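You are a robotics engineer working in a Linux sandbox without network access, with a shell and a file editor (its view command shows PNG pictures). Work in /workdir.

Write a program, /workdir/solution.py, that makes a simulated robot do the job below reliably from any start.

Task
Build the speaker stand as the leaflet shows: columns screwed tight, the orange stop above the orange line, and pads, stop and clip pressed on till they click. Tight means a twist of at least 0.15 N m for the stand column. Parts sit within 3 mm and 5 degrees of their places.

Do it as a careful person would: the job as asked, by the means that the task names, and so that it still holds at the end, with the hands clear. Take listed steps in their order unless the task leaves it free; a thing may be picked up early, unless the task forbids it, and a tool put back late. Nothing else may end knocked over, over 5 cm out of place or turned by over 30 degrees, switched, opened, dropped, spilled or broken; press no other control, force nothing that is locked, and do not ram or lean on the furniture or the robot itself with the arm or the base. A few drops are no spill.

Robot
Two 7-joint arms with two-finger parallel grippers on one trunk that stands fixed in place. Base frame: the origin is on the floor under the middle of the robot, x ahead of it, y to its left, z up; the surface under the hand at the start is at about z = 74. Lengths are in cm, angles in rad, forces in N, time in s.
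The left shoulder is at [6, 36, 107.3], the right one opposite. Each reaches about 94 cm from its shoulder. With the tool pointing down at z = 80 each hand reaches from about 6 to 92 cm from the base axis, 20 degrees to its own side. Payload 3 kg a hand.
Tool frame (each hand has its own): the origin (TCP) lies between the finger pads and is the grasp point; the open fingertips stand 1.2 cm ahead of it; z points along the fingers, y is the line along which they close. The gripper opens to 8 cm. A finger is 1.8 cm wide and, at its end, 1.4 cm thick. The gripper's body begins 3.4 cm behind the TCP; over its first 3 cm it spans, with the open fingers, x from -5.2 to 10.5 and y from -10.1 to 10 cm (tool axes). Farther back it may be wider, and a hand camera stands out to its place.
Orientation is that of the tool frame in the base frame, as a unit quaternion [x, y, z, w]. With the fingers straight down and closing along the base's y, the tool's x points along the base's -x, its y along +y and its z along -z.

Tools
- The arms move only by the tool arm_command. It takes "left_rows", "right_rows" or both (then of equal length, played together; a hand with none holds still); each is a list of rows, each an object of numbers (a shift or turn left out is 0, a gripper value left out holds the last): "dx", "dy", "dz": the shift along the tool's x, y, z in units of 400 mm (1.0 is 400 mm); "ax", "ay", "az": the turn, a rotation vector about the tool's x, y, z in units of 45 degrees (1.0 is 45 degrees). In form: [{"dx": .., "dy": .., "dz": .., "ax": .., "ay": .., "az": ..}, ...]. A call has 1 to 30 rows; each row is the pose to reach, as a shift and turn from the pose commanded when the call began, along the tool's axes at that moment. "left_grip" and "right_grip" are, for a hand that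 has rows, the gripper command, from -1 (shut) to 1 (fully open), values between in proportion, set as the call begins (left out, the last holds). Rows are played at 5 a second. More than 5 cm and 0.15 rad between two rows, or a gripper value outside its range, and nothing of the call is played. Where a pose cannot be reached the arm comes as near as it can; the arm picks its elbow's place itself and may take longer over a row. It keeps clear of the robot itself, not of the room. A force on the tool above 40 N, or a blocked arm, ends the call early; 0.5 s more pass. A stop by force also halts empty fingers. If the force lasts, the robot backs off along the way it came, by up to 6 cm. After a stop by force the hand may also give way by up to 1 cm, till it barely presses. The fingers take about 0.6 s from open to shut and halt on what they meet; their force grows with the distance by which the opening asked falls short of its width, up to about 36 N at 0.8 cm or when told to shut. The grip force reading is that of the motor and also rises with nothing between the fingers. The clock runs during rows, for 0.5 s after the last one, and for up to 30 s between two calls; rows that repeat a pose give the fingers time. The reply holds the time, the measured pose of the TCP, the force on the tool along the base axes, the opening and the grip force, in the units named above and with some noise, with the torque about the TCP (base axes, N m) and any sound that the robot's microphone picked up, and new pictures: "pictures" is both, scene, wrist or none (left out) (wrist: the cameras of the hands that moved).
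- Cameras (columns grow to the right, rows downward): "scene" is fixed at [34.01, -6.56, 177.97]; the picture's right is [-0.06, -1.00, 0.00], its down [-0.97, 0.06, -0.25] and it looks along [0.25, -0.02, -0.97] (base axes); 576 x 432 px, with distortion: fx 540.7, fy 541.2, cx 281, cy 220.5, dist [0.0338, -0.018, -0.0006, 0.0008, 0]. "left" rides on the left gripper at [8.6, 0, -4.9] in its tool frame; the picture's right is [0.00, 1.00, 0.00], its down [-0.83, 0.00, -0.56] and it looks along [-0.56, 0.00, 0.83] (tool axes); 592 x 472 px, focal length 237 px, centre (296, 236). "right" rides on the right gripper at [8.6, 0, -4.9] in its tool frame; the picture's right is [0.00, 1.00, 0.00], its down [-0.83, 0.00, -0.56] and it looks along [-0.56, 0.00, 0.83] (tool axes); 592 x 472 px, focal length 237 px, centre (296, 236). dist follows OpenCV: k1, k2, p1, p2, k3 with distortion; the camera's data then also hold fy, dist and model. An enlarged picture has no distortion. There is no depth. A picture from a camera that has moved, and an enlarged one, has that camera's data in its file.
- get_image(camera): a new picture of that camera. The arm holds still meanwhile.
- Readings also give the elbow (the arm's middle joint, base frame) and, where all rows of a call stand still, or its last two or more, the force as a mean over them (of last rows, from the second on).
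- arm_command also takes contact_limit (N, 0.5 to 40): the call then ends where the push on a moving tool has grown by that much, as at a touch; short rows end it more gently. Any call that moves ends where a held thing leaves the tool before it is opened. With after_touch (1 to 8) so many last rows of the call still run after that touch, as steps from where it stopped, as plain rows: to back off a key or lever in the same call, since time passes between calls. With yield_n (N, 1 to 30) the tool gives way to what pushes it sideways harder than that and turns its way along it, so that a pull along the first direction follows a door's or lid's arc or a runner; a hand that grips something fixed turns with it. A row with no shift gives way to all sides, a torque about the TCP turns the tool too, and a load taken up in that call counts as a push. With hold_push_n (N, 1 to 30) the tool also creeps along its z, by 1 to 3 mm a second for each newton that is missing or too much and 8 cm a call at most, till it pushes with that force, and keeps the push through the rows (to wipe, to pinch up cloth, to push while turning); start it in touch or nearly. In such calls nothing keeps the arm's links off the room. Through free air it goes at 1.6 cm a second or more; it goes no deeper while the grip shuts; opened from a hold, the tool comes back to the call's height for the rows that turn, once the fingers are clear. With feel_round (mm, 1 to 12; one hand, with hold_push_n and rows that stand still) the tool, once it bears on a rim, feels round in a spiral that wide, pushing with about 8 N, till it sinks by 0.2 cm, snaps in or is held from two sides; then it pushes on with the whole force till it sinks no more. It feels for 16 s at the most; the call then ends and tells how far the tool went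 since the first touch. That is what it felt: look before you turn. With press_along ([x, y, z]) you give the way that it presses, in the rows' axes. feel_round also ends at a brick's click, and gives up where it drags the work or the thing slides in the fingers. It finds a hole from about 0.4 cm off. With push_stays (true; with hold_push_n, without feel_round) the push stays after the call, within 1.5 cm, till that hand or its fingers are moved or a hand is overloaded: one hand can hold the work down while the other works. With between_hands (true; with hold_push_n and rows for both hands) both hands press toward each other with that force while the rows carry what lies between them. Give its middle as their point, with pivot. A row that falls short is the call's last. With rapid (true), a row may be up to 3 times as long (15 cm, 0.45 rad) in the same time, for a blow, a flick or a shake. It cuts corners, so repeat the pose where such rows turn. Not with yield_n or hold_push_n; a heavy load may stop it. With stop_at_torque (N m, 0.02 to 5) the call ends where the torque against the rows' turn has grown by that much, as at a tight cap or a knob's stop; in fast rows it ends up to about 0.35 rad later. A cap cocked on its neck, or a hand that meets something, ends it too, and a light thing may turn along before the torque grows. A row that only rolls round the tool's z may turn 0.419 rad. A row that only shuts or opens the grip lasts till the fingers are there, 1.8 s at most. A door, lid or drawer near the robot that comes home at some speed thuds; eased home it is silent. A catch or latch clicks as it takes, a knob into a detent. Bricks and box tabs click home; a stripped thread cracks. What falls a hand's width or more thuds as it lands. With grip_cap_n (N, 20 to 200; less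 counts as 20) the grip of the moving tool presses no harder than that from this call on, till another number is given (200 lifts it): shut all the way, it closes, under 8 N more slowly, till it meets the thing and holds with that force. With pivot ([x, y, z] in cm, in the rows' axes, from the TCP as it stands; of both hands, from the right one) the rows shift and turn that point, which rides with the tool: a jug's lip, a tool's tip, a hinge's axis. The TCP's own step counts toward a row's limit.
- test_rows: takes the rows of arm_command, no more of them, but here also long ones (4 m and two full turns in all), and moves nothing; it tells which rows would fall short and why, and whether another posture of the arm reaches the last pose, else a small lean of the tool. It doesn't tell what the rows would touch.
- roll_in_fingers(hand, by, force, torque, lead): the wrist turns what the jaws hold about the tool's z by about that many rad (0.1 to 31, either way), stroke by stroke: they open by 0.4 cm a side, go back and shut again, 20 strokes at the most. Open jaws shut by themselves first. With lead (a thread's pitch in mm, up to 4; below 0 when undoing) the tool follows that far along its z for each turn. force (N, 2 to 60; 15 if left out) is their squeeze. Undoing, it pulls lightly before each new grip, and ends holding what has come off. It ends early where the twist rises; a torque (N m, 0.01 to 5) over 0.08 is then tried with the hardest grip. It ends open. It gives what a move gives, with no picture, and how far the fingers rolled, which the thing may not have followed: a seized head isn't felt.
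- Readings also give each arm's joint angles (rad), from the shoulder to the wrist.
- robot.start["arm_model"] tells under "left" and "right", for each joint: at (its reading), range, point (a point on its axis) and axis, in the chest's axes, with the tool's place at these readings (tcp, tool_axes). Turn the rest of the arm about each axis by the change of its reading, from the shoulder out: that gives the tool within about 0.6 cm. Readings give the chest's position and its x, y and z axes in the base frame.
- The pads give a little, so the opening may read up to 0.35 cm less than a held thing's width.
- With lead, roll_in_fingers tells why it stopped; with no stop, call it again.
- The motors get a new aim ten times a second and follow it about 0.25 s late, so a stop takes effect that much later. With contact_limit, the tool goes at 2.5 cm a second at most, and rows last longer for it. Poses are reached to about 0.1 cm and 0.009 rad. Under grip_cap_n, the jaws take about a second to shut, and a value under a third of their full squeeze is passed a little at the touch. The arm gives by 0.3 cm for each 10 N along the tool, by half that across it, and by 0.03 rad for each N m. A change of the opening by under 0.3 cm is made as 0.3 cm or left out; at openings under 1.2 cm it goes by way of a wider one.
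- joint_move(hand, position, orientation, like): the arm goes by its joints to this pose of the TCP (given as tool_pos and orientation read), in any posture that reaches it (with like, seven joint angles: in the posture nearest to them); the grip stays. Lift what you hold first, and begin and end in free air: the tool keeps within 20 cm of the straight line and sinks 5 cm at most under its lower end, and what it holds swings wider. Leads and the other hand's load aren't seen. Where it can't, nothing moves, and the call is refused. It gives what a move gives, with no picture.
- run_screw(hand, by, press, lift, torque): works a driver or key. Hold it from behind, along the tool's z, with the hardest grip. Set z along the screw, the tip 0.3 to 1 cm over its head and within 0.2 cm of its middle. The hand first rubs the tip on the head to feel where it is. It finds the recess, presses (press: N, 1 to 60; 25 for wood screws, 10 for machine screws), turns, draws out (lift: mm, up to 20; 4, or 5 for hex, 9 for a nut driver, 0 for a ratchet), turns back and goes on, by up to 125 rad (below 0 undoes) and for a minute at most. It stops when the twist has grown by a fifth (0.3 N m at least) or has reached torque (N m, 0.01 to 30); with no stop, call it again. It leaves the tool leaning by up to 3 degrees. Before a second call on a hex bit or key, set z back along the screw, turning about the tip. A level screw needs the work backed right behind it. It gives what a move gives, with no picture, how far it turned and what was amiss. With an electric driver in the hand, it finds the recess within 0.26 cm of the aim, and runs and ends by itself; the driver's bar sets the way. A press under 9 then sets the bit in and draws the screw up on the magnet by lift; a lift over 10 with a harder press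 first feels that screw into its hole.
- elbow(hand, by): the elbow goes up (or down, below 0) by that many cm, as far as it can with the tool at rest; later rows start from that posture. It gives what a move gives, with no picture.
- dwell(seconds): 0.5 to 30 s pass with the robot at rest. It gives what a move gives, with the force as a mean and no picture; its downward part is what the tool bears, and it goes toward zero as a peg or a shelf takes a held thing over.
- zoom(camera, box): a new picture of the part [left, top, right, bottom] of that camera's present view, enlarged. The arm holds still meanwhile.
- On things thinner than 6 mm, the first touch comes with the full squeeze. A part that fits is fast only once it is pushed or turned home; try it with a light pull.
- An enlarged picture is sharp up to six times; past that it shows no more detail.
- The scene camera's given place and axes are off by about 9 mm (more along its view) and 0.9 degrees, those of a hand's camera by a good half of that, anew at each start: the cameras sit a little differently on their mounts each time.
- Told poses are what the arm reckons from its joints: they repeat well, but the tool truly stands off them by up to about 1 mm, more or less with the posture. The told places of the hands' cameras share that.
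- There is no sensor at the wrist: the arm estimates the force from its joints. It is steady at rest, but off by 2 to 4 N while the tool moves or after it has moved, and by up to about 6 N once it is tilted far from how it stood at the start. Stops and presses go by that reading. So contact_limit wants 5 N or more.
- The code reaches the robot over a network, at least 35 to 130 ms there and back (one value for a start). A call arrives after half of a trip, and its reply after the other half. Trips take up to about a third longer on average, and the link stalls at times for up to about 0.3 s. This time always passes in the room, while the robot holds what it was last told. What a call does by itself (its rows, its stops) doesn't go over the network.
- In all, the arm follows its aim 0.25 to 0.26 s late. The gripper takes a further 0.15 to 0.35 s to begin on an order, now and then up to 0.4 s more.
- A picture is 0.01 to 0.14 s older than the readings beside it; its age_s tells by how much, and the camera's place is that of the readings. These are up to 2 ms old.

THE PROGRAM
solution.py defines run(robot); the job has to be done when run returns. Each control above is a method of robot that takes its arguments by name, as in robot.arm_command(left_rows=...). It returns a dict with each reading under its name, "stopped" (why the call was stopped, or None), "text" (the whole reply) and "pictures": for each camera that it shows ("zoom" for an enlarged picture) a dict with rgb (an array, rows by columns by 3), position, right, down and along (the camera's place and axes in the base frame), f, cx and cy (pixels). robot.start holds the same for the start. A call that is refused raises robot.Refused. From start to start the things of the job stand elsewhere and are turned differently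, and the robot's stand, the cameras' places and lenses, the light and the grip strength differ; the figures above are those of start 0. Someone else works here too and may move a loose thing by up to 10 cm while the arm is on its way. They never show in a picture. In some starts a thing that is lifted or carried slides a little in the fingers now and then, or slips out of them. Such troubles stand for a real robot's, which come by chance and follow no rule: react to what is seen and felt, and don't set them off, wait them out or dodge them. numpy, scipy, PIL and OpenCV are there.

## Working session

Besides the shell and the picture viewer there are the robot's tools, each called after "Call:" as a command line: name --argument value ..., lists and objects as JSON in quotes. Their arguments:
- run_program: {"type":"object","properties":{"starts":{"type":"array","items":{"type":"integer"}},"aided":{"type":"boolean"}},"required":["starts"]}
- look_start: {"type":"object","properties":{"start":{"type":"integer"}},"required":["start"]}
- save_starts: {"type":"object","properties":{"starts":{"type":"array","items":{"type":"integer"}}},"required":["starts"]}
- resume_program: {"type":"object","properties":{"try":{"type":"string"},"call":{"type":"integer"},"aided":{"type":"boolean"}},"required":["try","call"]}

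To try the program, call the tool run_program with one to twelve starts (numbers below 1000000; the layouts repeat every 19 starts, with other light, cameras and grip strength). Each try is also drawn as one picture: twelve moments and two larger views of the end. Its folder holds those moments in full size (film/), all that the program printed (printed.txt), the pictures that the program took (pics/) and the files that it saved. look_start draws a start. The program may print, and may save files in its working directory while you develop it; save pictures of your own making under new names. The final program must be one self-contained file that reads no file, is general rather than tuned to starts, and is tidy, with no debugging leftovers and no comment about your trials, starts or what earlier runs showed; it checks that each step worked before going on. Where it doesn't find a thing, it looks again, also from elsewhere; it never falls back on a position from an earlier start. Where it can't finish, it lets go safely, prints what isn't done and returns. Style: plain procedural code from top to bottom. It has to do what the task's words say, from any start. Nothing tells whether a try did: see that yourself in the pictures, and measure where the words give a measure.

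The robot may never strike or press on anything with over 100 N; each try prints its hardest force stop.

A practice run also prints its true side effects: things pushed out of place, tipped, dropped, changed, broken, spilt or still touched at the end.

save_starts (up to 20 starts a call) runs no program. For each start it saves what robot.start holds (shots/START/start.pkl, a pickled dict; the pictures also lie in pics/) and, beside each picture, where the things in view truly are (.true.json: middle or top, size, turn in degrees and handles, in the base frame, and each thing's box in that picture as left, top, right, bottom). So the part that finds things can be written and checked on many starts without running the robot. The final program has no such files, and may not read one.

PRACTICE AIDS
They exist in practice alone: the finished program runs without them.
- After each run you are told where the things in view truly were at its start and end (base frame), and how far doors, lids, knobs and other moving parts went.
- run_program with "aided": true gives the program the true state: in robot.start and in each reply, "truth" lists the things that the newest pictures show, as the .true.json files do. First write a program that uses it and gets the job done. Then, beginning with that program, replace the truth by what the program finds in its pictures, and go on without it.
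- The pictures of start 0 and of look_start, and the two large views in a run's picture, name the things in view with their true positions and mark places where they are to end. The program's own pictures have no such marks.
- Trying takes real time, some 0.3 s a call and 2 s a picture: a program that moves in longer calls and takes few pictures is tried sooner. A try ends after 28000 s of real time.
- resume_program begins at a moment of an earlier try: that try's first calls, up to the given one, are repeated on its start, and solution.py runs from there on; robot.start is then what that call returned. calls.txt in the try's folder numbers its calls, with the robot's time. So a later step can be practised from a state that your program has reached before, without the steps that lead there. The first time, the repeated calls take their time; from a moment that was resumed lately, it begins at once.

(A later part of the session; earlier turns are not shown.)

```bash
cd /workdir; cat src/b_vision.py src/c_world.py
```

```text
# ---------------------------------------------------------------- geometry

def turn(vector):
    return Rotation.from_rotvec(vector).as_matrix()


def wrap(angle, period=2 * np.pi):
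    return (angle + period / 2) % period - period / 2


def heading(vector):
    return np.arctan2(vector[1], vector[0])


def unit(vectors):
    return vectors / np.maximum(np.linalg.norm(vectors, axis=-1, keepdims=True), 1e-9)


def inside(shape, points):
    """Which of the points, given in the shape's own axes, lie in its material."""
    filled = np.zeros(points.shape[:-1], bool)
    for role, is_round, middle, half in shape:
        if role != PAINTED:
            x, y, z = (np.abs(points[..., k] - middle[k]) for k in range(3))
            within = (z < half[2]) & (x * x + y * y < half[0] ** 2 if is_round else (x < half[0]) & (y < half[1]))
            filled = filled | within if role == SOLID else filled & ~within
    return filled


def creases(shape):
    """Points along the shape's edges and painted lines, with the edge's direction at each."""
    found = []
    for role, is_round, middle, half in shape:
        lines = []
        if is_round:
            angles = np.linspace(0, 2 * np.pi, int(14 + 12 * half[0]), endpoint=False)
            out = np.stack([np.cos(angles), np.sin(angles), 0 * angles], 1)
            lines = [(middle + out * half + Z * z, np.cross(Z, out), out) for z in {-half[2], half[2]}]
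        else:
            for k in np.flatnonzero(half):
                along, a, b = np.roll(np.eye(3), -k, 0)
                count = int(np.clip(half[k] * 6, 3, 26))
                steps = ((np.arange(count) + 0.5) / count * 2 - 1)[:, None] * along * half
                for corner in {tuple((i * a + j * b) * half + 0.0) for i, j in CORNERS}:
                    lines.append((middle + corner + steps, along + 0 * steps, a + 0 * steps))
        for points, along, out in lines:
            around = sum(inside(shape, points + 0.02 * (i * out + j * np.cross(along, out))) * 1 for i, j in CORNERS)
            found.append(np.hstack([points, along])[(around % 2 == 1) | (role == PAINTED)])
    return np.vstack(found)


CREASES = {kind: creases(shape) for kind, shape in SHAPES.items()}


def outline(kind, eye):
    """The edge points and directions of a part that can be seen from eye, all in the part's own axes."""
    shape, found = SHAPES[kind], [CREASES[kind]]
    for role, is_round, middle, half in shape:
        distance = np.linalg.norm((eye - middle)[:2])
        if role == SOLID and is_round and distance > 1.5 * half[0]:
            count = int(np.clip(half[2] * 6, 3, 26))
            steps = ((np.arange(count) + 0.5) / count * 2 - 1)[:, None] * Z * half
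            for side in (-1, 1):
                angle = heading(eye - middle) + side * np.arccos(half[0] / distance)
                found.append(np.hstack([middle + half * [np.cos(angle), np.sin(angle), 0] + steps, Z + 0 * steps]))
    found = np.vstack(found)
    rays = found[:, None, :3] + unit(eye - found[:, :3])[:, None] * np.geomspace(0.08, 8, 16)[:, None]
    found = found[~inside(shape, rays).any(1)]
    return found[:, :3], found[:, 3:]


# ---------------------------------------------------------------- pictures

def project(view, points):
    """Pixel places (column, row) and depths of points in a view."""
    local = (points - view['eye']) @ view['axes'].T
    depth = np.maximum(local[..., 2:], 0.5)
    return view['centre'] + view['f'] * local[..., :2] / depth, depth[..., 0]


def on_level(view, pixels, z):
    """Where the rays through these pixels meet the level z."""
    rays = ((pixels - view['centre']) / view['f']) @ view['axes'][:2] + view['axes'][2]
    return view['eye'] + rays * ((z - view['eye'][2]) / np.minimum(rays[..., 2:], -0.05))


def sample(image, pixels):
    """The image at pixel places given as a table of rows and columns."""
    return cv2.remap(image, pixels.astype(np.float32), None, cv2.INTER_LINEAR, borderMode=cv2.BORDER_REPLICATE)


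def unhidden(view, points):
    """Which points lie in the picture and are not covered by the camera's own gripper."""
    pixels, depth = project(view, points)
    place, axes = view['tool']
    local, eye = (points - place) @ axes, (view['eye'] - place) @ axes
    seen = (pixels > 4).all(-1) & (pixels < np.array(view['image'].shape[1::-1]) - 5).all(-1) & (depth > 2)
    for x in (1.0, 0.0, -1.0):
        share = (eye[0] - x) / np.maximum(eye[0] - local[..., :1], 1e-6)
        crossing = eye + (local - eye) * share
        y, z = np.abs(crossing[..., 1]) - view['opening'] / 2, crossing[..., 2]
        bend = np.clip(-z - 0.8, 0, 3)
        finger = (z < 1.35) & (y > 0.3 * bend - 0.12) & (y < 1.5 + 0.6 * bend)
        seen &= ~((share[..., 0] < 1) & (finger | (z < -3.3)))
    return seen


def edges_in(view, kind, place, axes):
    """A part's visible edge points at a pose: in the room, in the picture, and their normals in the picture."""
    points, along = outline(kind, (view['eye'] - place) @ axes)
    points, along = place + points @ axes.T, along @ axes.T
    pixels, depth = project(view, points)
    along = (project(view, points + 0.01 * along)[0] - pixels) * depth[:, None] / (0.01 * view['f'])
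    keep = np.linalg.norm(along, axis=1) > 0.25
    return points[keep], pixels[keep], unit(along[keep])[:, ::-1] * [1, -1]


def steps_across(view, pixels, normals, reach, grain):
    """Along each normal: offsets in pixels, and how much each looks like the middle of an edge (0 to 1)."""
    count = int(reach / grain * 2) + 5
    offsets = np.arange(-count, count + 1) * grain / 2
    lines = pixels[:, None] + offsets[:, None] * normals[:, None]
    along = normals[:, None, ::-1] * [1, -1]
    profile = sum(sample(view['image'], lines + along * k * grain) for k in (-3, -2, -1, 0, 1, 2, 3)) / 7
    profile = cv2.GaussianBlur(profile, (9, 1), 1.6)
    slope = np.linalg.norm(profile[:, 2:] - profile[:, :-2], axis=2)
    before, here, after = slope[:, :-2], slope[:, 1:-1], slope[:, 2:]
    shift = 0.5 * (after - before) / np.maximum(2 * here - before - after, 1e-9)
    strength = here ** 2 / (here ** 2 + 0.045 ** 2) * ((here > before) & (here >= after))
    return offsets[2:-2] + np.clip(shift, -0.5, 0.5) * grain / 2, strength


def fit(view, kind, place, axes, play, reach=0.4, play_axes=np.eye(3)):
    """Moves a part's pose till its edges lie on those of the picture.

    play is how far the pose may be off: three shifts (cm) and three turns (rad) along play_axes.
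    Returns the pose and the share of the part's edges that were found there.
    """
    moved, share = np.zeros(6), 0.0
    for width in (reach, reach / 2, min(reach / 4, 0.15), 0.08):
        points, pixels, normals = edges_in(view, kind, place, axes)
        keep = unhidden(view, points)
        if keep.sum() < 20:
            return place, axes, 0.0
        points, pixels, normals = points[keep], pixels[keep], normals[keep]
        scale = view['f'] / project(view, points)[1]
        grain = max(1.0, np.median(scale) * 0.03)
        fine = max(0.8 * grain, np.median(scale) * 0.035)
        wide = max(width * np.median(scale), 2 * fine)
        offsets, strength = steps_across(view, pixels, normals, 1.5 * wide, grain)
        pull = np.stack([((project(view, points + 0.01 * d)[0] - pixels) * normals).sum(1) for d in np.eye(3)], 1) * 100
        jacobian = np.hstack([pull @ play_axes, np.cross(points - place, pull) @ play_axes])
        step, stiffness = np.zeros(6), 1 / np.square(play)
        for blur in np.geomspace(wide * 0.7, max(wide * 0.3, fine), 6):
            miss = offsets - (jacobian @ step)[:, None]
            near = strength * np.exp(-0.5 * (miss / blur) ** 2)
            weight = near / (near.sum(1, keepdims=True) + 0.2) / (3 * blur ** 2)
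            step = np.linalg.solve((jacobian.T * weight.sum(1)) @ jacobian + np.diag(stiffness),
                                   jacobian.T @ (weight * offsets).sum(1) - stiffness * moved)
        moved += step
        place, axes, share = place + play_axes @ step[:3], turn(play_axes @ step[3:]) @ axes, near.max(1).mean()
    return place, axes, share


def search(view, kind, rests, middle, reach, step):
    """Tries a part in each rest pose (offset, axes) on a level grid round middle; gives the best poses, best first."""
    shrink = min(1.0, 1.6 / step * project(view, middle)[1] / view['f'])
    small = cv2.GaussianBlur(cv2.resize(view['image'], None, fx=shrink, fy=shrink, interpolation=cv2.INTER_AREA), (5, 5), 0.7)
    dy, dx = np.gradient(small, axis=(0, 1))
    field = np.dstack([(dx * dx - dy * dy).sum(2), 2 * (dx * dy).sum(2)]) / ((dx * dx + dy * dy).sum(2, keepdims=True) + 0.04 ** 2)
    field = np.pad(field, ((1, 1), (1, 1), (0, 0)))
    grid = np.mgrid[-reach:reach + step:step, -reach:reach + step:step, 0:1].reshape(3, -1).T
    grid = middle + grid[np.linalg.norm(grid, axis=1) <= reach]
    found = []
    for offset, axes in rests:
        points, _, normals = edges_in(view, kind, middle + offset, axes)
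        keep = np.flatnonzero(unhidden(view, points))
        if len(keep) > max(20, len(points) / 3):
            keep = keep[::1 + len(keep) // 150]
            pixels = (project(view, grid[:, None] + (points[keep] - middle))[0] + 0.5) * shrink + 0.5
            x, y = normals[keep].T
            scores = (sample(field, pixels) * np.stack([x * x - y * y, 2 * x * y], 1)).sum(2).mean(1)
            found.append((scores.max(), grid[scores.argmax()] + offset, axes))
    return sorted(found, key=lambda entry: -entry[0])


# ---------------------------------------------------------------- finding things

THINGS = []
FOUND = {'plate': 0.45, 'frame': 0.42, 'column': 0.42, 'ring': 0.55, 'pad': 0.5, 'stop': 0.55, 'clip': 0.55,
         'column tray': 0.3, 'frame tray': 0.3, 'leaflet': 0.3, 'basket': 0.3}


def known(kind):
    return [thing for thing in THINGS if thing['kind'] == kind]


def middle_of(thing):
    return thing['place'] + thing['axes'][:, 2] * SIZES.get(thing['kind'], (0, 0, 0))[2] / 2


def gaps(points, things):
    """For each solid of the things, how near the points come to it (below 0: how deep they are in it)."""
    found = [9.0]
    for thing in things:
        local = (points - thing['place']) @ thing['axes']
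        low, high = local.min(0), local.max(0)
        for role, is_round, middle, half in SHAPES[thing['kind']]:
            if role == SOLID and (low < middle + half + 3).all() and (high > middle - half - 3).all():
                out = np.abs(local - middle)
                out = np.stack([np.hypot(out[:, 0], out[:, 1]), out[:, 2]], 1) - half[1:] if is_round else out - half
                found.append((np.linalg.norm(np.maximum(out, 0), axis=1) + np.minimum(out.max(1), 0)).min())
    return np.array(found)


def levels_at(place):
    """The heights of the level faces on which a thing could lie at this place."""
    levels, covered = [], False
    for kind, half, rise in (('plate', (8.7, 10), 0), ('column tray', (13, 15), 0.4), ('frame tray', (13, 15), 0.4), ('frame', (8.5, 10), 0.6)):
        for thing in known(kind):
            if (np.abs((place - thing['place']) @ thing['axes'])[:2] < half).all():
                levels.append(thing['place'][2] + rise)
                covered |= kind != 'frame'
    return levels if covered else [TABLE] + levels


def rests_of(kind, toppled):
    """The ways a thing may stand or lie, as (offset from the point of the level under its middle, axes)."""
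    def turned(first, last, step, tip=np.eye(3)):
        return [turn(Z * np.radians(angle)) @ tip for angle in np.arange(first, last, step)]

    if kind not in SIZES or kind == 'frame':
        every = {'plate': turned(0, 360, 3), 'frame': turned(0, 180, 3), 'basket': turned(-102, -77, 3),
                 'leaflet': turned(-108, -71, 3, turn(-0.49 * X))}.get(kind, turned(-106, -73, 2))
        return [(0 * Z, axes) for axes in every]
    step = {'clip': 12, 'stop': 6, 'column': 5}.get(kind, 15)
    every = turned(0, 1 if kind in ROUND else 180, step)
    if toppled or kind == 'clip':
        every += turned(0, 360, step, turn(X * np.pi / 2))
    if toppled and kind in ('pad', 'stop', 'clip'):
        every += turned(0, 1 if kind in ROUND else 180, step, turn(X * np.pi))
    if toppled and kind == 'clip':
        every += turned(0, 360, step, turn(Y * np.pi / 2))
    return [(Z * (np.abs(axes[2]) @ SIZES[kind]) / 2 - axes[:, 2] * SIZES[kind][2] / 2, axes) for axes in every]


def tinted(view, kind):
    """Where the picture has the colour of this kind of part."""
    red, green, blue = np.moveaxis(cv2.blur(view['image'], (3, 3)), 2, 0)
    warm, yellow = red - green, green - blue
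    return {'ring': (warm < -0.17) & (yellow < -0.2), 'stop': warm > 0.33, 'pad': (warm > 0.14) & (warm < 0.4) & (yellow > 0.18),
            'clip': (np.abs(warm) < 0.12) & (yellow > -0.05) & (yellow < 0.19) & (green > 4.2)}.get(kind, green > 0).astype(np.float32)


def recognise(view, kind, rests, middle, reach, least=0.0):
    """The thing that fits the picture best within reach of middle; its 'share' tells how well."""
    big = kind not in SIZES or kind == 'frame'
    best = dict(kind=kind, place=middle, axes=np.eye(3), share=0.0)
    for score, place, axes in search(view, kind, rests, middle, reach, 0.45 if big else 0.2)[:4]:
        if score > least:
            lean = 0.03 if kind == 'frame' else 0.01 if big else 0.04
            place, axes, share = fit(view, kind, place, axes, [0.5, 0.5, 0.3, lean, lean, 0.1], 0.7 if big else 0.3)
            if share > best['share']:
                best.update(place=place, axes=axes, share=share)
    if not big and best['share'] > 0:
        centre = middle_of(best)
        body = centre + 0.7 * (edges_in(view, kind, best['place'], best['axes'])[0] - centre)
        colour = sample(tinted(view, kind), project(view, body[None])[0]).mean()
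        others = [thing for thing in THINGS if thing['kind'] not in SIZES or thing['kind'] == 'frame']
        best['share'] *= min(1, colour / 0.5) * (gaps(centre[None], others).min() > 0)
    return best


def scan(view, kind, middle, reach, toppled=False):
    """All loose parts of a kind that the picture shows within reach of middle, the surest first."""
    rests, colour, found = rests_of(kind, toppled), tinted(view, kind), []
    dy, dx = np.gradient(cv2.GaussianBlur(view['image'], (0, 0), 1.2), axis=(0, 1))
    busy = np.float32(np.sqrt((dx * dx + dy * dy).sum(2)) > 0.03) * cv2.dilate(colour, np.ones((3, 3)))
    patch = np.mgrid[-2:2.1:0.25, -2:2.1:0.25, 0:1][..., 0].transpose(1, 2, 0)
    for shift in np.mgrid[-reach:reach + 1:3, -reach:reach + 1:3, 0:1].reshape(3, -1).T:
        for level in levels_at(middle + shift):
            spot = np.r_[(middle + shift)[:2], level + (kind == 'column')]
            pixels = project(view, spot + Z + patch)[0]
            if unhidden(view, spot + Z) and sample(colour, pixels).mean() > 0.08 and sample(busy, pixels).mean() > 0.05:
                found.append(recognise(view, kind, rests, spot, 2.3, 0.2))
    kept = []
    for thing in sorted(found, key=lambda thing: -thing['share']):
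        if thing['share'] > FOUND[kind] and all(np.linalg.norm(middle_of(thing) - middle_of(other)) > 2.3 for other in kept):
            kept.append(thing)
    return kept
```

```bash
cd /workdir; cat dev/lib0.py dev/lib1.py dev/e5.py dev/e6.py; cat dev/vt.py dev/t2.py dev/t9.py dev/show.py dev/off.py
```

```text
import numpy as np, cv2, pickle, time
from scipy.spatial.transform import Rotation as Rot
S={}
def note(r):
    S['r']=r
    return r
def pose(hand):
    r=S['r']
    return np.array(r[hand+'_tool_pos'],float), Rot.from_quat(r[hand+'_orientation']).as_matrix()
def down(yaw=0.0,tilt=0.0):
    R0=np.diag([-1.0,1.0,-1.0])
    return Rot.from_euler('z',yaw).as_matrix()@R0@Rot.from_euler('y',tilt).as_matrix()
def rows_to(hand,p,R,step=4.0,turn=0.13,n=None):
    p0,R0=pose(hand)
    d=R0.T@(np.asarray(p,float)-p0); w=Rot.from_matrix(R0.T@R).as_rotvec()
    if n is None: n=max(1,int(np.ceil(max(np.linalg.norm(d)/step,np.linalg.norm(w)/turn))))
    return [dict(zip(('dx','dy','dz','ax','ay','az'),map(float,np.r_[d/40*k/n,w/(np.pi/4)*k/n]))) for k in range(1,n+1)]
def go(robot,hand,p,R=None,grip=None,step=4.0,hold=0,**kw):
    if R is None: R=pose(hand)[1]
    while True:
        rows=rows_to(hand,p,R,step)
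        rows+= [rows[-1]]*hold
        a={hand+'_rows':rows[:30]}
        if grip is not None: a[hand+'_grip']=grip
        r=note(robot.arm_command(**a,**kw))
        if len(rows)<=30 or r['stopped']: break
    if r['stopped'] and 'changed by' not in r['stopped']: print('STOP',r['stopped'])
    return r
def brief(r,hand):
    return ' '.join(f"{r[hand+'_'+k]}" for k in ('tool_pos','contact_force','opening'))+f" t={r['clock']}"
def extra(r):
    return [l for l in r['text'].split('\n') if not l.startswith(('left_','right_','chest','clock'))]
def things(r,name):
    return [t for t in r['truth'] if t['name']==name]
def project(pic,P):
    d=np.asarray(P,float)-pic['position']
    z=d@pic['along']
    return np.stack([pic['cx']+pic['f']*(d@pic['right'])/z,pic['cy']+pic['f']*(d@pic['down'])/z],-1)
def zoom_at(robot,hand,pic,P,w):
    u,v=project(pic,P); h=w*472/592
    u=np.clip(u,w/2,592-w/2); v=np.clip(v,h/2,472-h/2)
    return robot.zoom(camera=hand,box=[int(u-w/2),int(v-h/2),int(u+w/2),int(v+h/2)])
def Rz(a): return Rot.from_euler('z',a).as_matrix()
def tr(r,*names):
    for t in r.get('truth',[]):
        if t['name'] in names and (t['centre'][2]>76 or 'plate' in t['name']): print('   T',t['name'],t['centre'],t['yaw'],t['tilt'],t['foot_top_z'],{k:v for k,v in t.items() if k not in('name','centre','yaw','tilt','foot_top_z','size','box')})
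def say(r,hand,lab=''):
    print(lab,brief(r,hand),[e.split('; the comm')[0].split('hand): ')[-1][:70] for e in extra(r) if 'joints allow' not in e])
    return r
def still(robot,hand,n,**kw):
    return note(robot.arm_command(**{hand+'_rows':[{}]*n},**kw))
def grip(robot,hand,g,**kw):
    return note(robot.arm_command(**{hand+'_rows':[{}],hand+'_grip':g},**kw))
def exact(robot,hand,p,R,**kw):
    go(robot,hand,p,R)
    return go(robot,hand,p,R,**kw)
def truth(robot):
    out={}
    for c in ('scene','left','right'):
        for t in robot.get_image(camera=c)['truth']: out[(t['name'],tuple(t['centre']))]=t
    return {'truth':list(out.values())}
def flat(t):
    c=np.array(t['centre'],float); c[2]=0; return c
def wrap(a,p=2*np.pi): return (a+p/2)%p-p/2
SH={'left':np.array([6,36,107.3]),'right':np.array([6,-36,107.3])}
SG={'left':-1,'right':1}
def az(hand,p): return np.arctan2(p[1]-SH[hand][1],p[0]-SH[hand][0])
def unw(hand,p,yaw):
    c=az(hand,p)+SG[hand]*0.785
    return c+wrap(yaw-c)
def yaw_tilt(hand):
    p,R=pose(hand); y=np.arctan2(-R[0,1],R[1,1]); Q=down(y).T@R
    return unw(hand,p,y),np.arctan2(Q[0,2],Q[0,0])
def mv(robot,hand,p,yaw=None,tilt=None,**kw):
    y0,t0=yaw_tilt(hand); p0=pose(hand)[0]; p=np.asarray(p,float)
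    y1=y0 if yaw is None else unw(hand,p,yaw); t1=t0 if tilt is None else tilt
    n=int(np.ceil(max(abs(y1-y0)/2.6,1e-3)))
    for k in range(1,n+1):
        r=go(robot,hand,p0+(p-p0)*k/n,down(y0+(y1-y0)*k/n,t0+(t1-t0)*k/n),**kw)
    return r
def wristd(hand,p,R):
    v=np.asarray(p)-20.7*R[:,2]-SH[hand]; a=v@R[:,2]; b=np.linalg.norm(v-a*R[:,2])
    return np.hypot(a,b-8.8)
LOG=[]
def snap(robot,hand,tag,P=None,w=200):
    r=robot.get_image(camera=hand); pic=r['pictures'][hand]
    e=dict(tag=tag,hand=hand,pic=pic,truth=r.get('truth'),tool=pose(hand),opening=S['r'][hand+'_opening'],zooms=[])
    if P is not None: e['zooms'].append(zoom_at(robot,hand,pic,P,w)['pictures']['zoom'])
    LOG.append(e); return r
def save(): pickle.dump(LOG,open('log.pkl','wb'))
import builtins
_F=open('out.txt','w')
def print(*a): builtins.print(*a,file=_F,flush=True)
def near(r,name,p):
    ts=things(r,name)
    return min(ts,key=lambda t:np.linalg.norm(np.array(t['centre'])-p)) if ts else None
def inhand(robot,H,name,lab,w=200):
    p,R=pose(H); r=snap(robot,H,'held '+name,p+R[:,2]*(2 if 'column' in name else 0.5),w); t=near(r,name,p)
    print('  ',lab,name,'open',S['r'][H+'_opening'],'rel',None if t is None else (np.round(R.T@(t['centre']-p),2).tolist(),t['yaw'],t['tilt']),[e for e in extra(S['r']) if 'joints' not in e and 'changed by' not in e])
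def pick(robot,H,name,c,z,yaws,g=0.3,tilt=0,up=92,w=200,cap=200):
    p=pose(H)[0]
    if p[2]<up-1: mv(robot,H,[p[0],p[1],up])
    for k in range(3):
        c=np.array([c[0],c[1],0])
        yaw=yaws(c)
        mv(robot,H,c+[0,0,max(up,z+6)],yaw,tilt,grip=g)
        mv(robot,H,c+[0,0,z+6],yaw,tilt)
        r=snap(robot,H,'pre '+name,c+[0,0,z],w*0.8); t=near(r,name,c+[0,0,z])
        if np.linalg.norm(flat(t)-c)<0.3: break
        print('MOVED',name,c,t); c=flat(t); S['t']=t
    mv(robot,H,c+[0,0,z+1.5],yaw,tilt,contact_limit=15); mv(robot,H,c+[0,0,z],yaw,tilt,contact_limit=12)
    grip(robot,H,-1,grip_cap_n=cap); inhand(robot,H,name,'gripped',w)
    mv(robot,H,c+[0,0,z+3],step=1.5); mv(robot,H,c+[0,0,up]); inhand(robot,H,name,'lifted',w)
    return c,yaw
def put(robot,H,name,c,z,yaw,tilt=0,g=0.3,up=92,w=200):
    mv(robot,H,c+[0,0,up],yaw,tilt); mv(robot,H,c+[0,0,z+2.5],yaw,tilt); mv(robot,H,c+[0,0,z+1.2],yaw,tilt); inhand(robot,H,name,'carried',w)
    say(mv(robot,H,c+[0,0,z-0.5],yaw,tilt,contact_limit=6),H,'   put')
    grip(robot,H,g); p,R=pose(H); mv(robot,H,p-3*R[:,2],step=1.5); mv(robot,H,c+[0,0,max(up-4,z+5)])
    r=snap(robot,H,'post '+name,c+[0,0,z-1],w); t=near(r,name,c+[0,0,z]); print('   post',t['centre'],t['yaw'],t['tilt'],'aim',c[:2].round(2)); return t
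def calib(robot,H,pl):
    a=az(H,pl)
    for dy,tilt,h in ((0,0.0,24),(-1.0,0.1,20),(0,0.6,22),(1.0,0.1,20),(0.3,-0.15,17)):
        R=down(a+dy,tilt); ax=R@[-0.563,0,0.826]
        eye=pl+[0,0,75.4]-ax*h/-ax[2]; p=eye-R@[8.6,0,-4.9]
        while wristd(H,p,R)>69: p=p-[np.cos(a),np.sin(a),0]
        mv(robot,H,p,a+dy,tilt); snap(robot,H,'calib',pl+[0,0,75.4],330)
def run(robot):
    try: body(robot)
    except Exception as e:
        import traceback; print(traceback.format_exc())
    finally: save()
def body(robot):
    r=note(robot.start)
    mv(robot,'left',[55,22,105],0,0.25); mv(robot,'right',[55,-35,105],0,0.25)
    snap(robot,'left','survey',[60,15,75],300); snap(robot,'right','survey',[60,-42,75],300)
    T=truth(robot); LOG.append(dict(tag='truth',truth=T['truth']))
    t=things(T,'stand base plate')[0]; pl=flat(t); py=np.radians(t['yaw']); Rp=Rz(py)
    H='right'; mv(robot,'left',[45,40,105],0,0); calib(robot,H,pl)
    S['t']=things(T,'cable clip')[0]
    def cy(c):
        y=np.radians(S['t']['yaw']); return min([wrap(y+k*np.pi/2) for k in range(4)],key=lambda a:abs(wrap(a+1.2)))
    c,yaw=pick(robot,H,'cable clip',flat(S['t']),76.45,cy,up=90,w=130)
    upd=np.radians(S['t']['yaw'])-np.pi/2
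    a=az(H,pl); y2=yaw+wrap(a+np.pi-upd)
    if abs(wrap(y2-a-0.785))>2.6: y2+=0.6
    t=put(robot,H,'cable clip',pl,77.4,y2,up=88,w=130)
    if t['tilt']>45:
        y=np.radians(t['yaw'])-np.pi/2+np.pi; u=-Rz(y)[:,0]
        pick(robot,H,'cable clip',flat(t)+0.3*u,76.9,lambda c:y,tilt=-0.26,up=86,w=130) if False else None
        c=flat(t)+0.5*u
        mv(robot,H,c+[0,0,83],y,-0.26,grip=0.3); snap(robot,H,'pre cable clip',c+[0,0,76],120)
        say(mv(robot,H,c+[0,0,76.9],y,-0.26,contact_limit=12),H,'tiltpick'); grip(robot,H,-1); inhand(robot,H,'cable clip','gripped',130)
        mv(robot,H,c+[0,0,84])
        t=put(robot,H,'cable clip',pl,77.6,a-np.pi/2,tilt=1.05,up=86,w=130)
    mv(robot,H,pl+[0,0,92],None,0)
    S['t']=things(T,'front stop')[0]
    c,yaw=pick(robot,H,'front stop',flat(S['t']),76.6,lambda c:wrap(np.radians(S['t']['yaw'])+np.pi/2,np.pi),g=1,up=90,w=260)
    mv(robot,H,pl+[0,0,90]); inhand(robot,H,'front stop','away',260)
    put(robot,H,'front stop',c,76.6,yaw,g=1,up=90,w=260)
    t=things(truth(robot),'top frame')[0]; fy=np.radians(t['yaw']); f=flat(t)
    g=min([f+Rz(fy)@[s*6.75,0,0] for s in(1,-1)],key=lambda g:g[0]-g[1]); yaw=wrap(fy+np.pi/2-0.5,np.pi)+0.5
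    mv(robot,H,f+[-5,0,97],0,0.2,grip=0.6); snap(robot,H,'pre top frame',f+[0,0,76.4],400)
    mv(robot,H,g+[0,0,84],yaw,0); snap(robot,H,'pre top frame'); mv(robot,H,g+[0,0,78.5]); mv(robot,H,g+[0,0,77.1],contact_limit=12); grip(robot,H,-1); inhand(robot,H,'top frame','gripped',400)
    mv(robot,H,g+[0,0,80],step=1.5); mv(robot,H,g+[0,0,90]); inhand(robot,H,'top frame','lifted',400)
    mv(robot,H,(g+pl)/2+[0,0,90],yaw+0.6); inhand(robot,H,'top frame','away',400)
    put(robot,H,'top frame',g,77.0,yaw,g=0.6,up=90,w=400)
    mv(robot,H,[45,-45,105],0,0)
    H='left'; calib(robot,H,pl)
    holes=sorted([pl+Rp@[a*6.76,b*4.82,0] for a in(1,-1) for b in (1,-1)],key=lambda h:np.hypot(h[0]-6,h[1]-36))
    cols=sorted([flat(t) for t in things(T,'stand column')],key=lambda c:c[1])
    c,yaw=pick(robot,H,'stand column',cols[0],81.9,lambda c:0,up=93,w=260)
    put(robot,H,'stand column',holes[0],82.4,0,up=93,w=260)
    c2,yaw=pick(robot,H,'stand column',holes[0],82.4,lambda c:0,up=93,w=260)
    put(robot,H,'stand column',c,81.9,0,up=93,w=260)
    for name,cap in (('damper ring',20),('cork pad',200)):
        cs=sorted([flat(t) for t in things(T,name)],key=lambda c:c[1])
        c,yaw=pick(robot,H,name,cs[1],75.9,lambda c:0,up=90,w=130,cap=cap)
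        mv(robot,H,holes[0]+[0,0,88]); inhand(robot,H,name,'away',130)
        put(robot,H,name,c,75.9,0,up=90,w=130)
def pick(robot,H,c,z,yaw,up=92,g=0.0):
    p=pose(H)[0]
    if p[2]<up-1: mv(robot,H,[p[0],p[1],up])
    mv(robot,H,c+[0,0,up],yaw,0,grip=g); mv(robot,H,c+[0,0,z+2]); mv(robot,H,c+[0,0,z],contact_limit=10,step=0.3)
    say(grip(robot,H,-1),H,'grip'); mv(robot,H,c+[0,0,z+3],step=1.5); mv(robot,H,c+[0,0,up])
def hold(robot,H,h,yaw,tilt):
    mv(robot,H,h+[0,0,92],yaw,tilt,grip=-1); mv(robot,H,h+[0,0,86.6]); 
    say(mv(robot,H,h+[0,0,85.0],contact_limit=6,step=0.15),H,'holdtouch')
    say(still(robot,H,5,hold_push_n=12,push_stays=True,press_along=list(map(float,pose(H)[1].T@[0,0,-1]))),H,'hold')
def over(robot,H,a,b,yaw,off):
    r=robot.get_image(camera=H); t=things(r,'top frame')[0]; s=flat(t)+Rz(np.radians(t['yaw']))@[a*6.76,b*8.25,0]+[off,0,0]
    mv(robot,H,s+[0,0,92],yaw); mv(robot,H,s+[0,0,88]); r=say(mv(robot,H,s+[0,0,87.2],pictures='wrist'),H,'over'); print(s.round(2), [t['centre'] for t in things(r,'cork pad') if t['centre'][2]>86])
    return s
def run(robot):
    r=note(robot.dwell(seconds=0.5))
    mv(robot,'right',[50,-35,100],1.57,0)
    T=truth(robot)
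    t=things(T,'top frame')[0]; f=flat(t); Rf=Rz(np.radians(t['yaw']))
    pads=sorted([flat(t) for t in things(T,'cork pad')],key=lambda c:c[1])
    st=lambda a,b: f+Rf@[a*6.76,b*8.25,0]
    hold(robot,'right',st(1,0),1.57,-0.2)
    H='left'
    for k,(ab,off) in enumerate((((-1,1),0),((-1,-1),0.12))):
        pick(robot,H,pads[k],75.9,0)
        s=over(robot,H,*ab,-1.57,off)
        for z in np.arange(86.7,84.9,-0.15):
            r=go(robot,H,s+[0,0,z],down(-1.57),hold=3); print(round(z,2),r[H+'_tool_pos'],r[H+'_contact_force'],r['right_contact_force'][2],r['right_tool_pos'][2],[e for e in extra(r) if 'heard' in e or 'stopped' in e])
            if 'snap' in r['text'] or r[H+'_contact_force'][2]>26: break
        say(grip(robot,H,0.2),H,'open'); r=mv(robot,H,s+[0,0,92],pictures='wrist'); tr(r,'cork pad','top frame')
    pick(robot,H,pads[2],75.9,0)
    p=pose('right')[0]; mv(robot,'right',p+[0,0,6]); mv(robot,'right',[45,-45,100],1.0,0)
    mv(robot,H,f+[-5,5,95],0); s=over(robot,H,1,1,0,0)
    for z in np.arange(86.7,85.0,-0.15):
        r=go(robot,H,s+[0,0,z],down(0),hold=3); print(round(z,2),r[H+'_tool_pos'],r[H+'_contact_force'],[e for e in extra(r) if 'heard' in e or 'stopped' in e])
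        if 'snap' in r['text'] or r[H+'_contact_force'][2]>4: break
    say(grip(robot,H,0.2),H,'open'); r=mv(robot,H,s+[0,0,92],pictures='wrist'); tr(r,'cork pad','top frame')
import sys; sys.path.insert(0,'/workdir/dev')
from show import *
import time
for _f in ('a_shapes','b_vision','c_world'): exec(open(f'/workdir/src/{_f}.py').read())
NAMES={'stand base plate':'plate','top frame':'frame','stand column':'column','damper ring':'ring','cork pad':'pad','front stop':'stop','cable clip':'clip'}
MID={'plate':-0.3,'frame':0.7,'column':4.25,'ring':0.7,'pad':0.7,'stop':1.3,'clip':1.4}
def mkview(e,zoom=True,cal=None):
    pic=e['zooms'][0] if zoom and e['zooms'] else e['pic']
    p,R=e['tool']; eye=np.array(pic['position'],float); axes=np.array([pic['right'],pic['down'],pic['along']],float)
    if cal is not None:
        eye=eye+R@cal[:3]; axes=axes@turn(R@cal[3:]).T
    return dict(eye=eye,axes=axes,f=pic['f'],centre=np.array([pic['cx'],pic['cy']])-0.5,rgb=pic['rgb'],image=np.log(pic['rgb'].astype(np.float32)+25),tool=(p,R),opening=e['opening'],hand=e['hand'])
def tpose(t):
    k=NAMES[t['name']]; R=turn(Z*np.radians(t['yaw']))
    if t['tilt']>45: R=R@turn(X*np.pi/2)
    return np.array(t['centre'])-R@Z*MID[k],R
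def tget(e,kind,near=None):
    ts=[t for t in e['truth'] if NAMES.get(t['name'])==kind]
    if not ts: return None
    near=e['tool'][0] if near is None else near
    return min(ts,key=lambda t:np.linalg.norm(np.array(t['centre'])-near))
def draw(view,kind,p,R,img=None,col=(0,255,0),sc=1):
    img=cv2.resize(view['rgb'],None,fx=sc,fy=sc,interpolation=cv2.INTER_CUBIC) if img is None else img
    P,px,n=edges_in(view,kind,p,R); ok=unhidden(view,P)
    for (u,v),o in zip(px,ok): cv2.circle(img,(int(((u+0.5)*sc-0.5)*16),int(((v+0.5)*sc-0.5)*16)),16,col if o else (255,0,255),-1,cv2.LINE_AA,4)
    return img
from vt import *
CAL={}
def recal(v,q):
    R=v['tool'][1]; return dict(v,eye=v['eye']+R@q[:3],axes=v['axes']@turn(R@q[3:6]).T)
def calibrate(views,p,R):
    C=np.array([[8.7*a,10*b,0] for a,b in CORNERS]+INSERTS)
    q=np.r_[np.zeros(6),p,heading(R[:,0])]
    for reach in (2.5,0.6,0.3):
        seen=[];ss=[]
        for v in views:
            w=recal(v,q); R=turn(Z*q[9])
            tries=search(w,'plate',[(Z*z,turn(Z*a)@R) for a in (-.03,0,.03) for z in np.array([-.4,0,.4])*reach],q[6:9],reach,0.25)[:3]
            p,R,sh=max([fit(w,'plate',p,R,[1,1,1,.02,.02,.05],0.4) for _,p,R in tries],key=lambda f:f[2]); ss.append(sh)
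            seen.append(project(w,p+C@R.T))
        def res(q):
            P=q[6:9]+C@turn(Z*q[9]).T; out=[q[:3]/0.6,q[3:6]/0.01,[(q[8]-75.4)/0.02]]
            for v,(px,d) in zip(views,seen):
                out.append(((project(recal(v,q),P)[0]-px)*d[:,None]/v['f']).ravel()/0.06)
            return np.concatenate(out)
        s=least_squares(res,q,loss='soft_l1'); q=s.x
    return s.x,np.sqrt(np.mean(s.fun[7:]**2))*0.06,ss
for s in LOGS:
    L=log(s)
    for hand in ('right','left'):
        es=[e for e in L if e['tag']=='calib' and e['hand']==hand]; t=tget(es[0],'plate'); t0=time.time()
        q,r,ss=calibrate([mkview(e) for e in es],*tpose(t)); CAL[s,hand]=q[:6]
        print(s,hand,q[:3].round(2),np.degrees(q[3:6]).round(2),'err',(q[6:9]-tpose(t)[0]).round(2),round(np.degrees(wrap(q[9]-np.radians(t['yaw']))),1),'rms',round(r,3),np.round(ss,2),round(time.time()-t0,1))
pickle.dump(CAL,open('/workdir/dev/cal.pkl','wb'))
from vt import *
CAL=pickle.load(open('/workdir/dev/cal.pkl','rb'))
ims=[];labs=[]
for s in map(int,sys.argv[2:]):
    L=log(s); T=L[2]; THINGS.clear(); out=[]
    V={e['hand']:mkview(e,False,CAL[s,e['hand']]) for e in L[:2]}
    im={h:cv2.resize(V[h]['rgb'],None,fx=1.3,fy=1.3) for h in V}
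    def big(h,k,mid,reach):
        t0=time.time(); t=recognise(V[h],k,rests_of(k,False),np.array(mid,float),reach); THINGS.append(t); draw(V[h],k,t['place'],t['axes'],im[h],sc=1.3)
        tt=tget(T,k) if False else [x for x in T['truth'] if NAMES.get(x['name'])==k]
        out.append(f"{k} {t['share']:.2f} {time.time()-t0:.1f}s"+(f" {(t['place']-tpose(tt[0])[0]).round(1)}" if tt else '')); return t
    p=big('right','plate',[58,-12,75.4],22)['place']
    big('left','column tray',[p[0],p[1]+27,74],12); r=big('right','frame tray',[p[0],p[1]-27,74],12)['place']
    big('right','frame',r+[-3,-4,1.8],12); big('right','leaflet',p+[18,0,-1.4],16); big('right','basket',r+[24,-26,0],14)
    for k,h,c in (('column','left',known('column tray')),('ring','left',known('column tray')),('pad','left',known('column tray')),('stop','right',known('frame tray')),('clip','right',known('frame tray'))):
        t0=time.time(); f=scan(V[h],k,c[0]['place'],17)
        tt=[tpose(x)[0] for x in T['truth'] if NAMES.get(x['name'])==k]
        out.append(f'\n    {k} {time.time()-t0:.1f}s '+' '.join(f"{t['share']:.2f}/{min(np.linalg.norm(t['place']-x) for x in tt):.1f}" for t in f))
        for t in f: draw(V[h],k,t['place'],t['axes'],im[h],(255,255,0),sc=1.3)
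    print(s,*out,flush=True); ims+=[im['right']]; labs+=[s]
mont(ims,3,f'/workdir/pics/{sys.argv[1]}.png',0.8,labs)
import sys,pickle,numpy as np,cv2
from PIL import Image
def mont(ims,cols,path,sc=1.0,labs=None):
    ims=[cv2.resize(np.ascontiguousarray(i),None,fx=sc,fy=sc,interpolation=cv2.INTER_AREA if sc<1 else cv2.INTER_LINEAR) for i in ims]
    ims=[np.dstack([i]*3) if i.ndim==2 else i for i in ims]
    h=max(i.shape[0] for i in ims); w=max(i.shape[1] for i in ims); rows=(len(ims)+cols-1)//cols
    M=np.zeros((rows*h,cols*w,3),np.uint8)
    for k,i in enumerate(ims):
        i=i.copy()
        if labs: cv2.putText(i,str(labs[k]),(3,14),0,0.45,(255,255,0),1)
        M[k//cols*h:k//cols*h+i.shape[0],k%cols*w:k%cols*w+i.shape[1]]=i
    Image.fromarray(M).save(path)
import glob
LOGS={int(p.split('start')[1].split('/')[0]):p for p in sorted(glob.glob('/workdir/runs/009_*/log.pkl')+glob.glob('/workdir/runs/010_*/log.pkl'))}
def log(s): return pickle.load(open(LOGS[s],'rb'))
import numpy as np, cv2, json, glob, pickle
from PIL import Image
def load(path):
    d=json.load(open(path[:-4]+'.json'))
    p={k:(np.array(v,float) if isinstance(v,list) else v) for k,v in d.items()}
    p['rgb']=np.array(Image.open(path).convert('RGB'))
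    return p
def proj(pic,P):
    d=np.asarray(P,float)-pic['position']; z=d@pic['along']
    return np.stack([pic['cx']+pic['f']*(d@pic['right'])/z,pic['cy']+pic['f']*(d@pic['down'])/z],-1)
def ray(pic,uv):
    uv=np.asarray(uv,float)
    return pic['along']+np.multiply.outer((uv[...,0]-pic['cx'])/pic['f'],pic['right'])+np.multiply.outer((uv[...,1]-pic['cy'])/pic['f'],pic['down'])
def onz(pic,uv,z):
    d=ray(pic,uv); return pic['position']+d*((z-pic['position'][2])/d[...,2])[...,None]
def ortho(pic,z,x0,x1,y0,y1,ppc):
    xs=np.arange(x1,x0,-1/ppc); ys=np.arange(y1,y0,-1/ppc)
    X,Y=np.meshgrid(xs,ys,indexing='ij'); P=np.stack([X,Y,np.full_like(X,z)],-1)
    uv=proj(pic,P).astype(np.float32)
    uv[((P-pic['position'])@pic['along'])<1]=-10
    return cv2.remap(pic['rgb'],uv[...,0],uv[...,1],cv2.INTER_LINEAR)
def alltrue(s):
    th={}
    for c in ('scene','left','right'):
        for t in json.load(open(f'shots/{s}/pics/000_{c}.true.json'))['things']: th[(t['name'],tuple(t['centre']))]=t
    return list(th.values())
```

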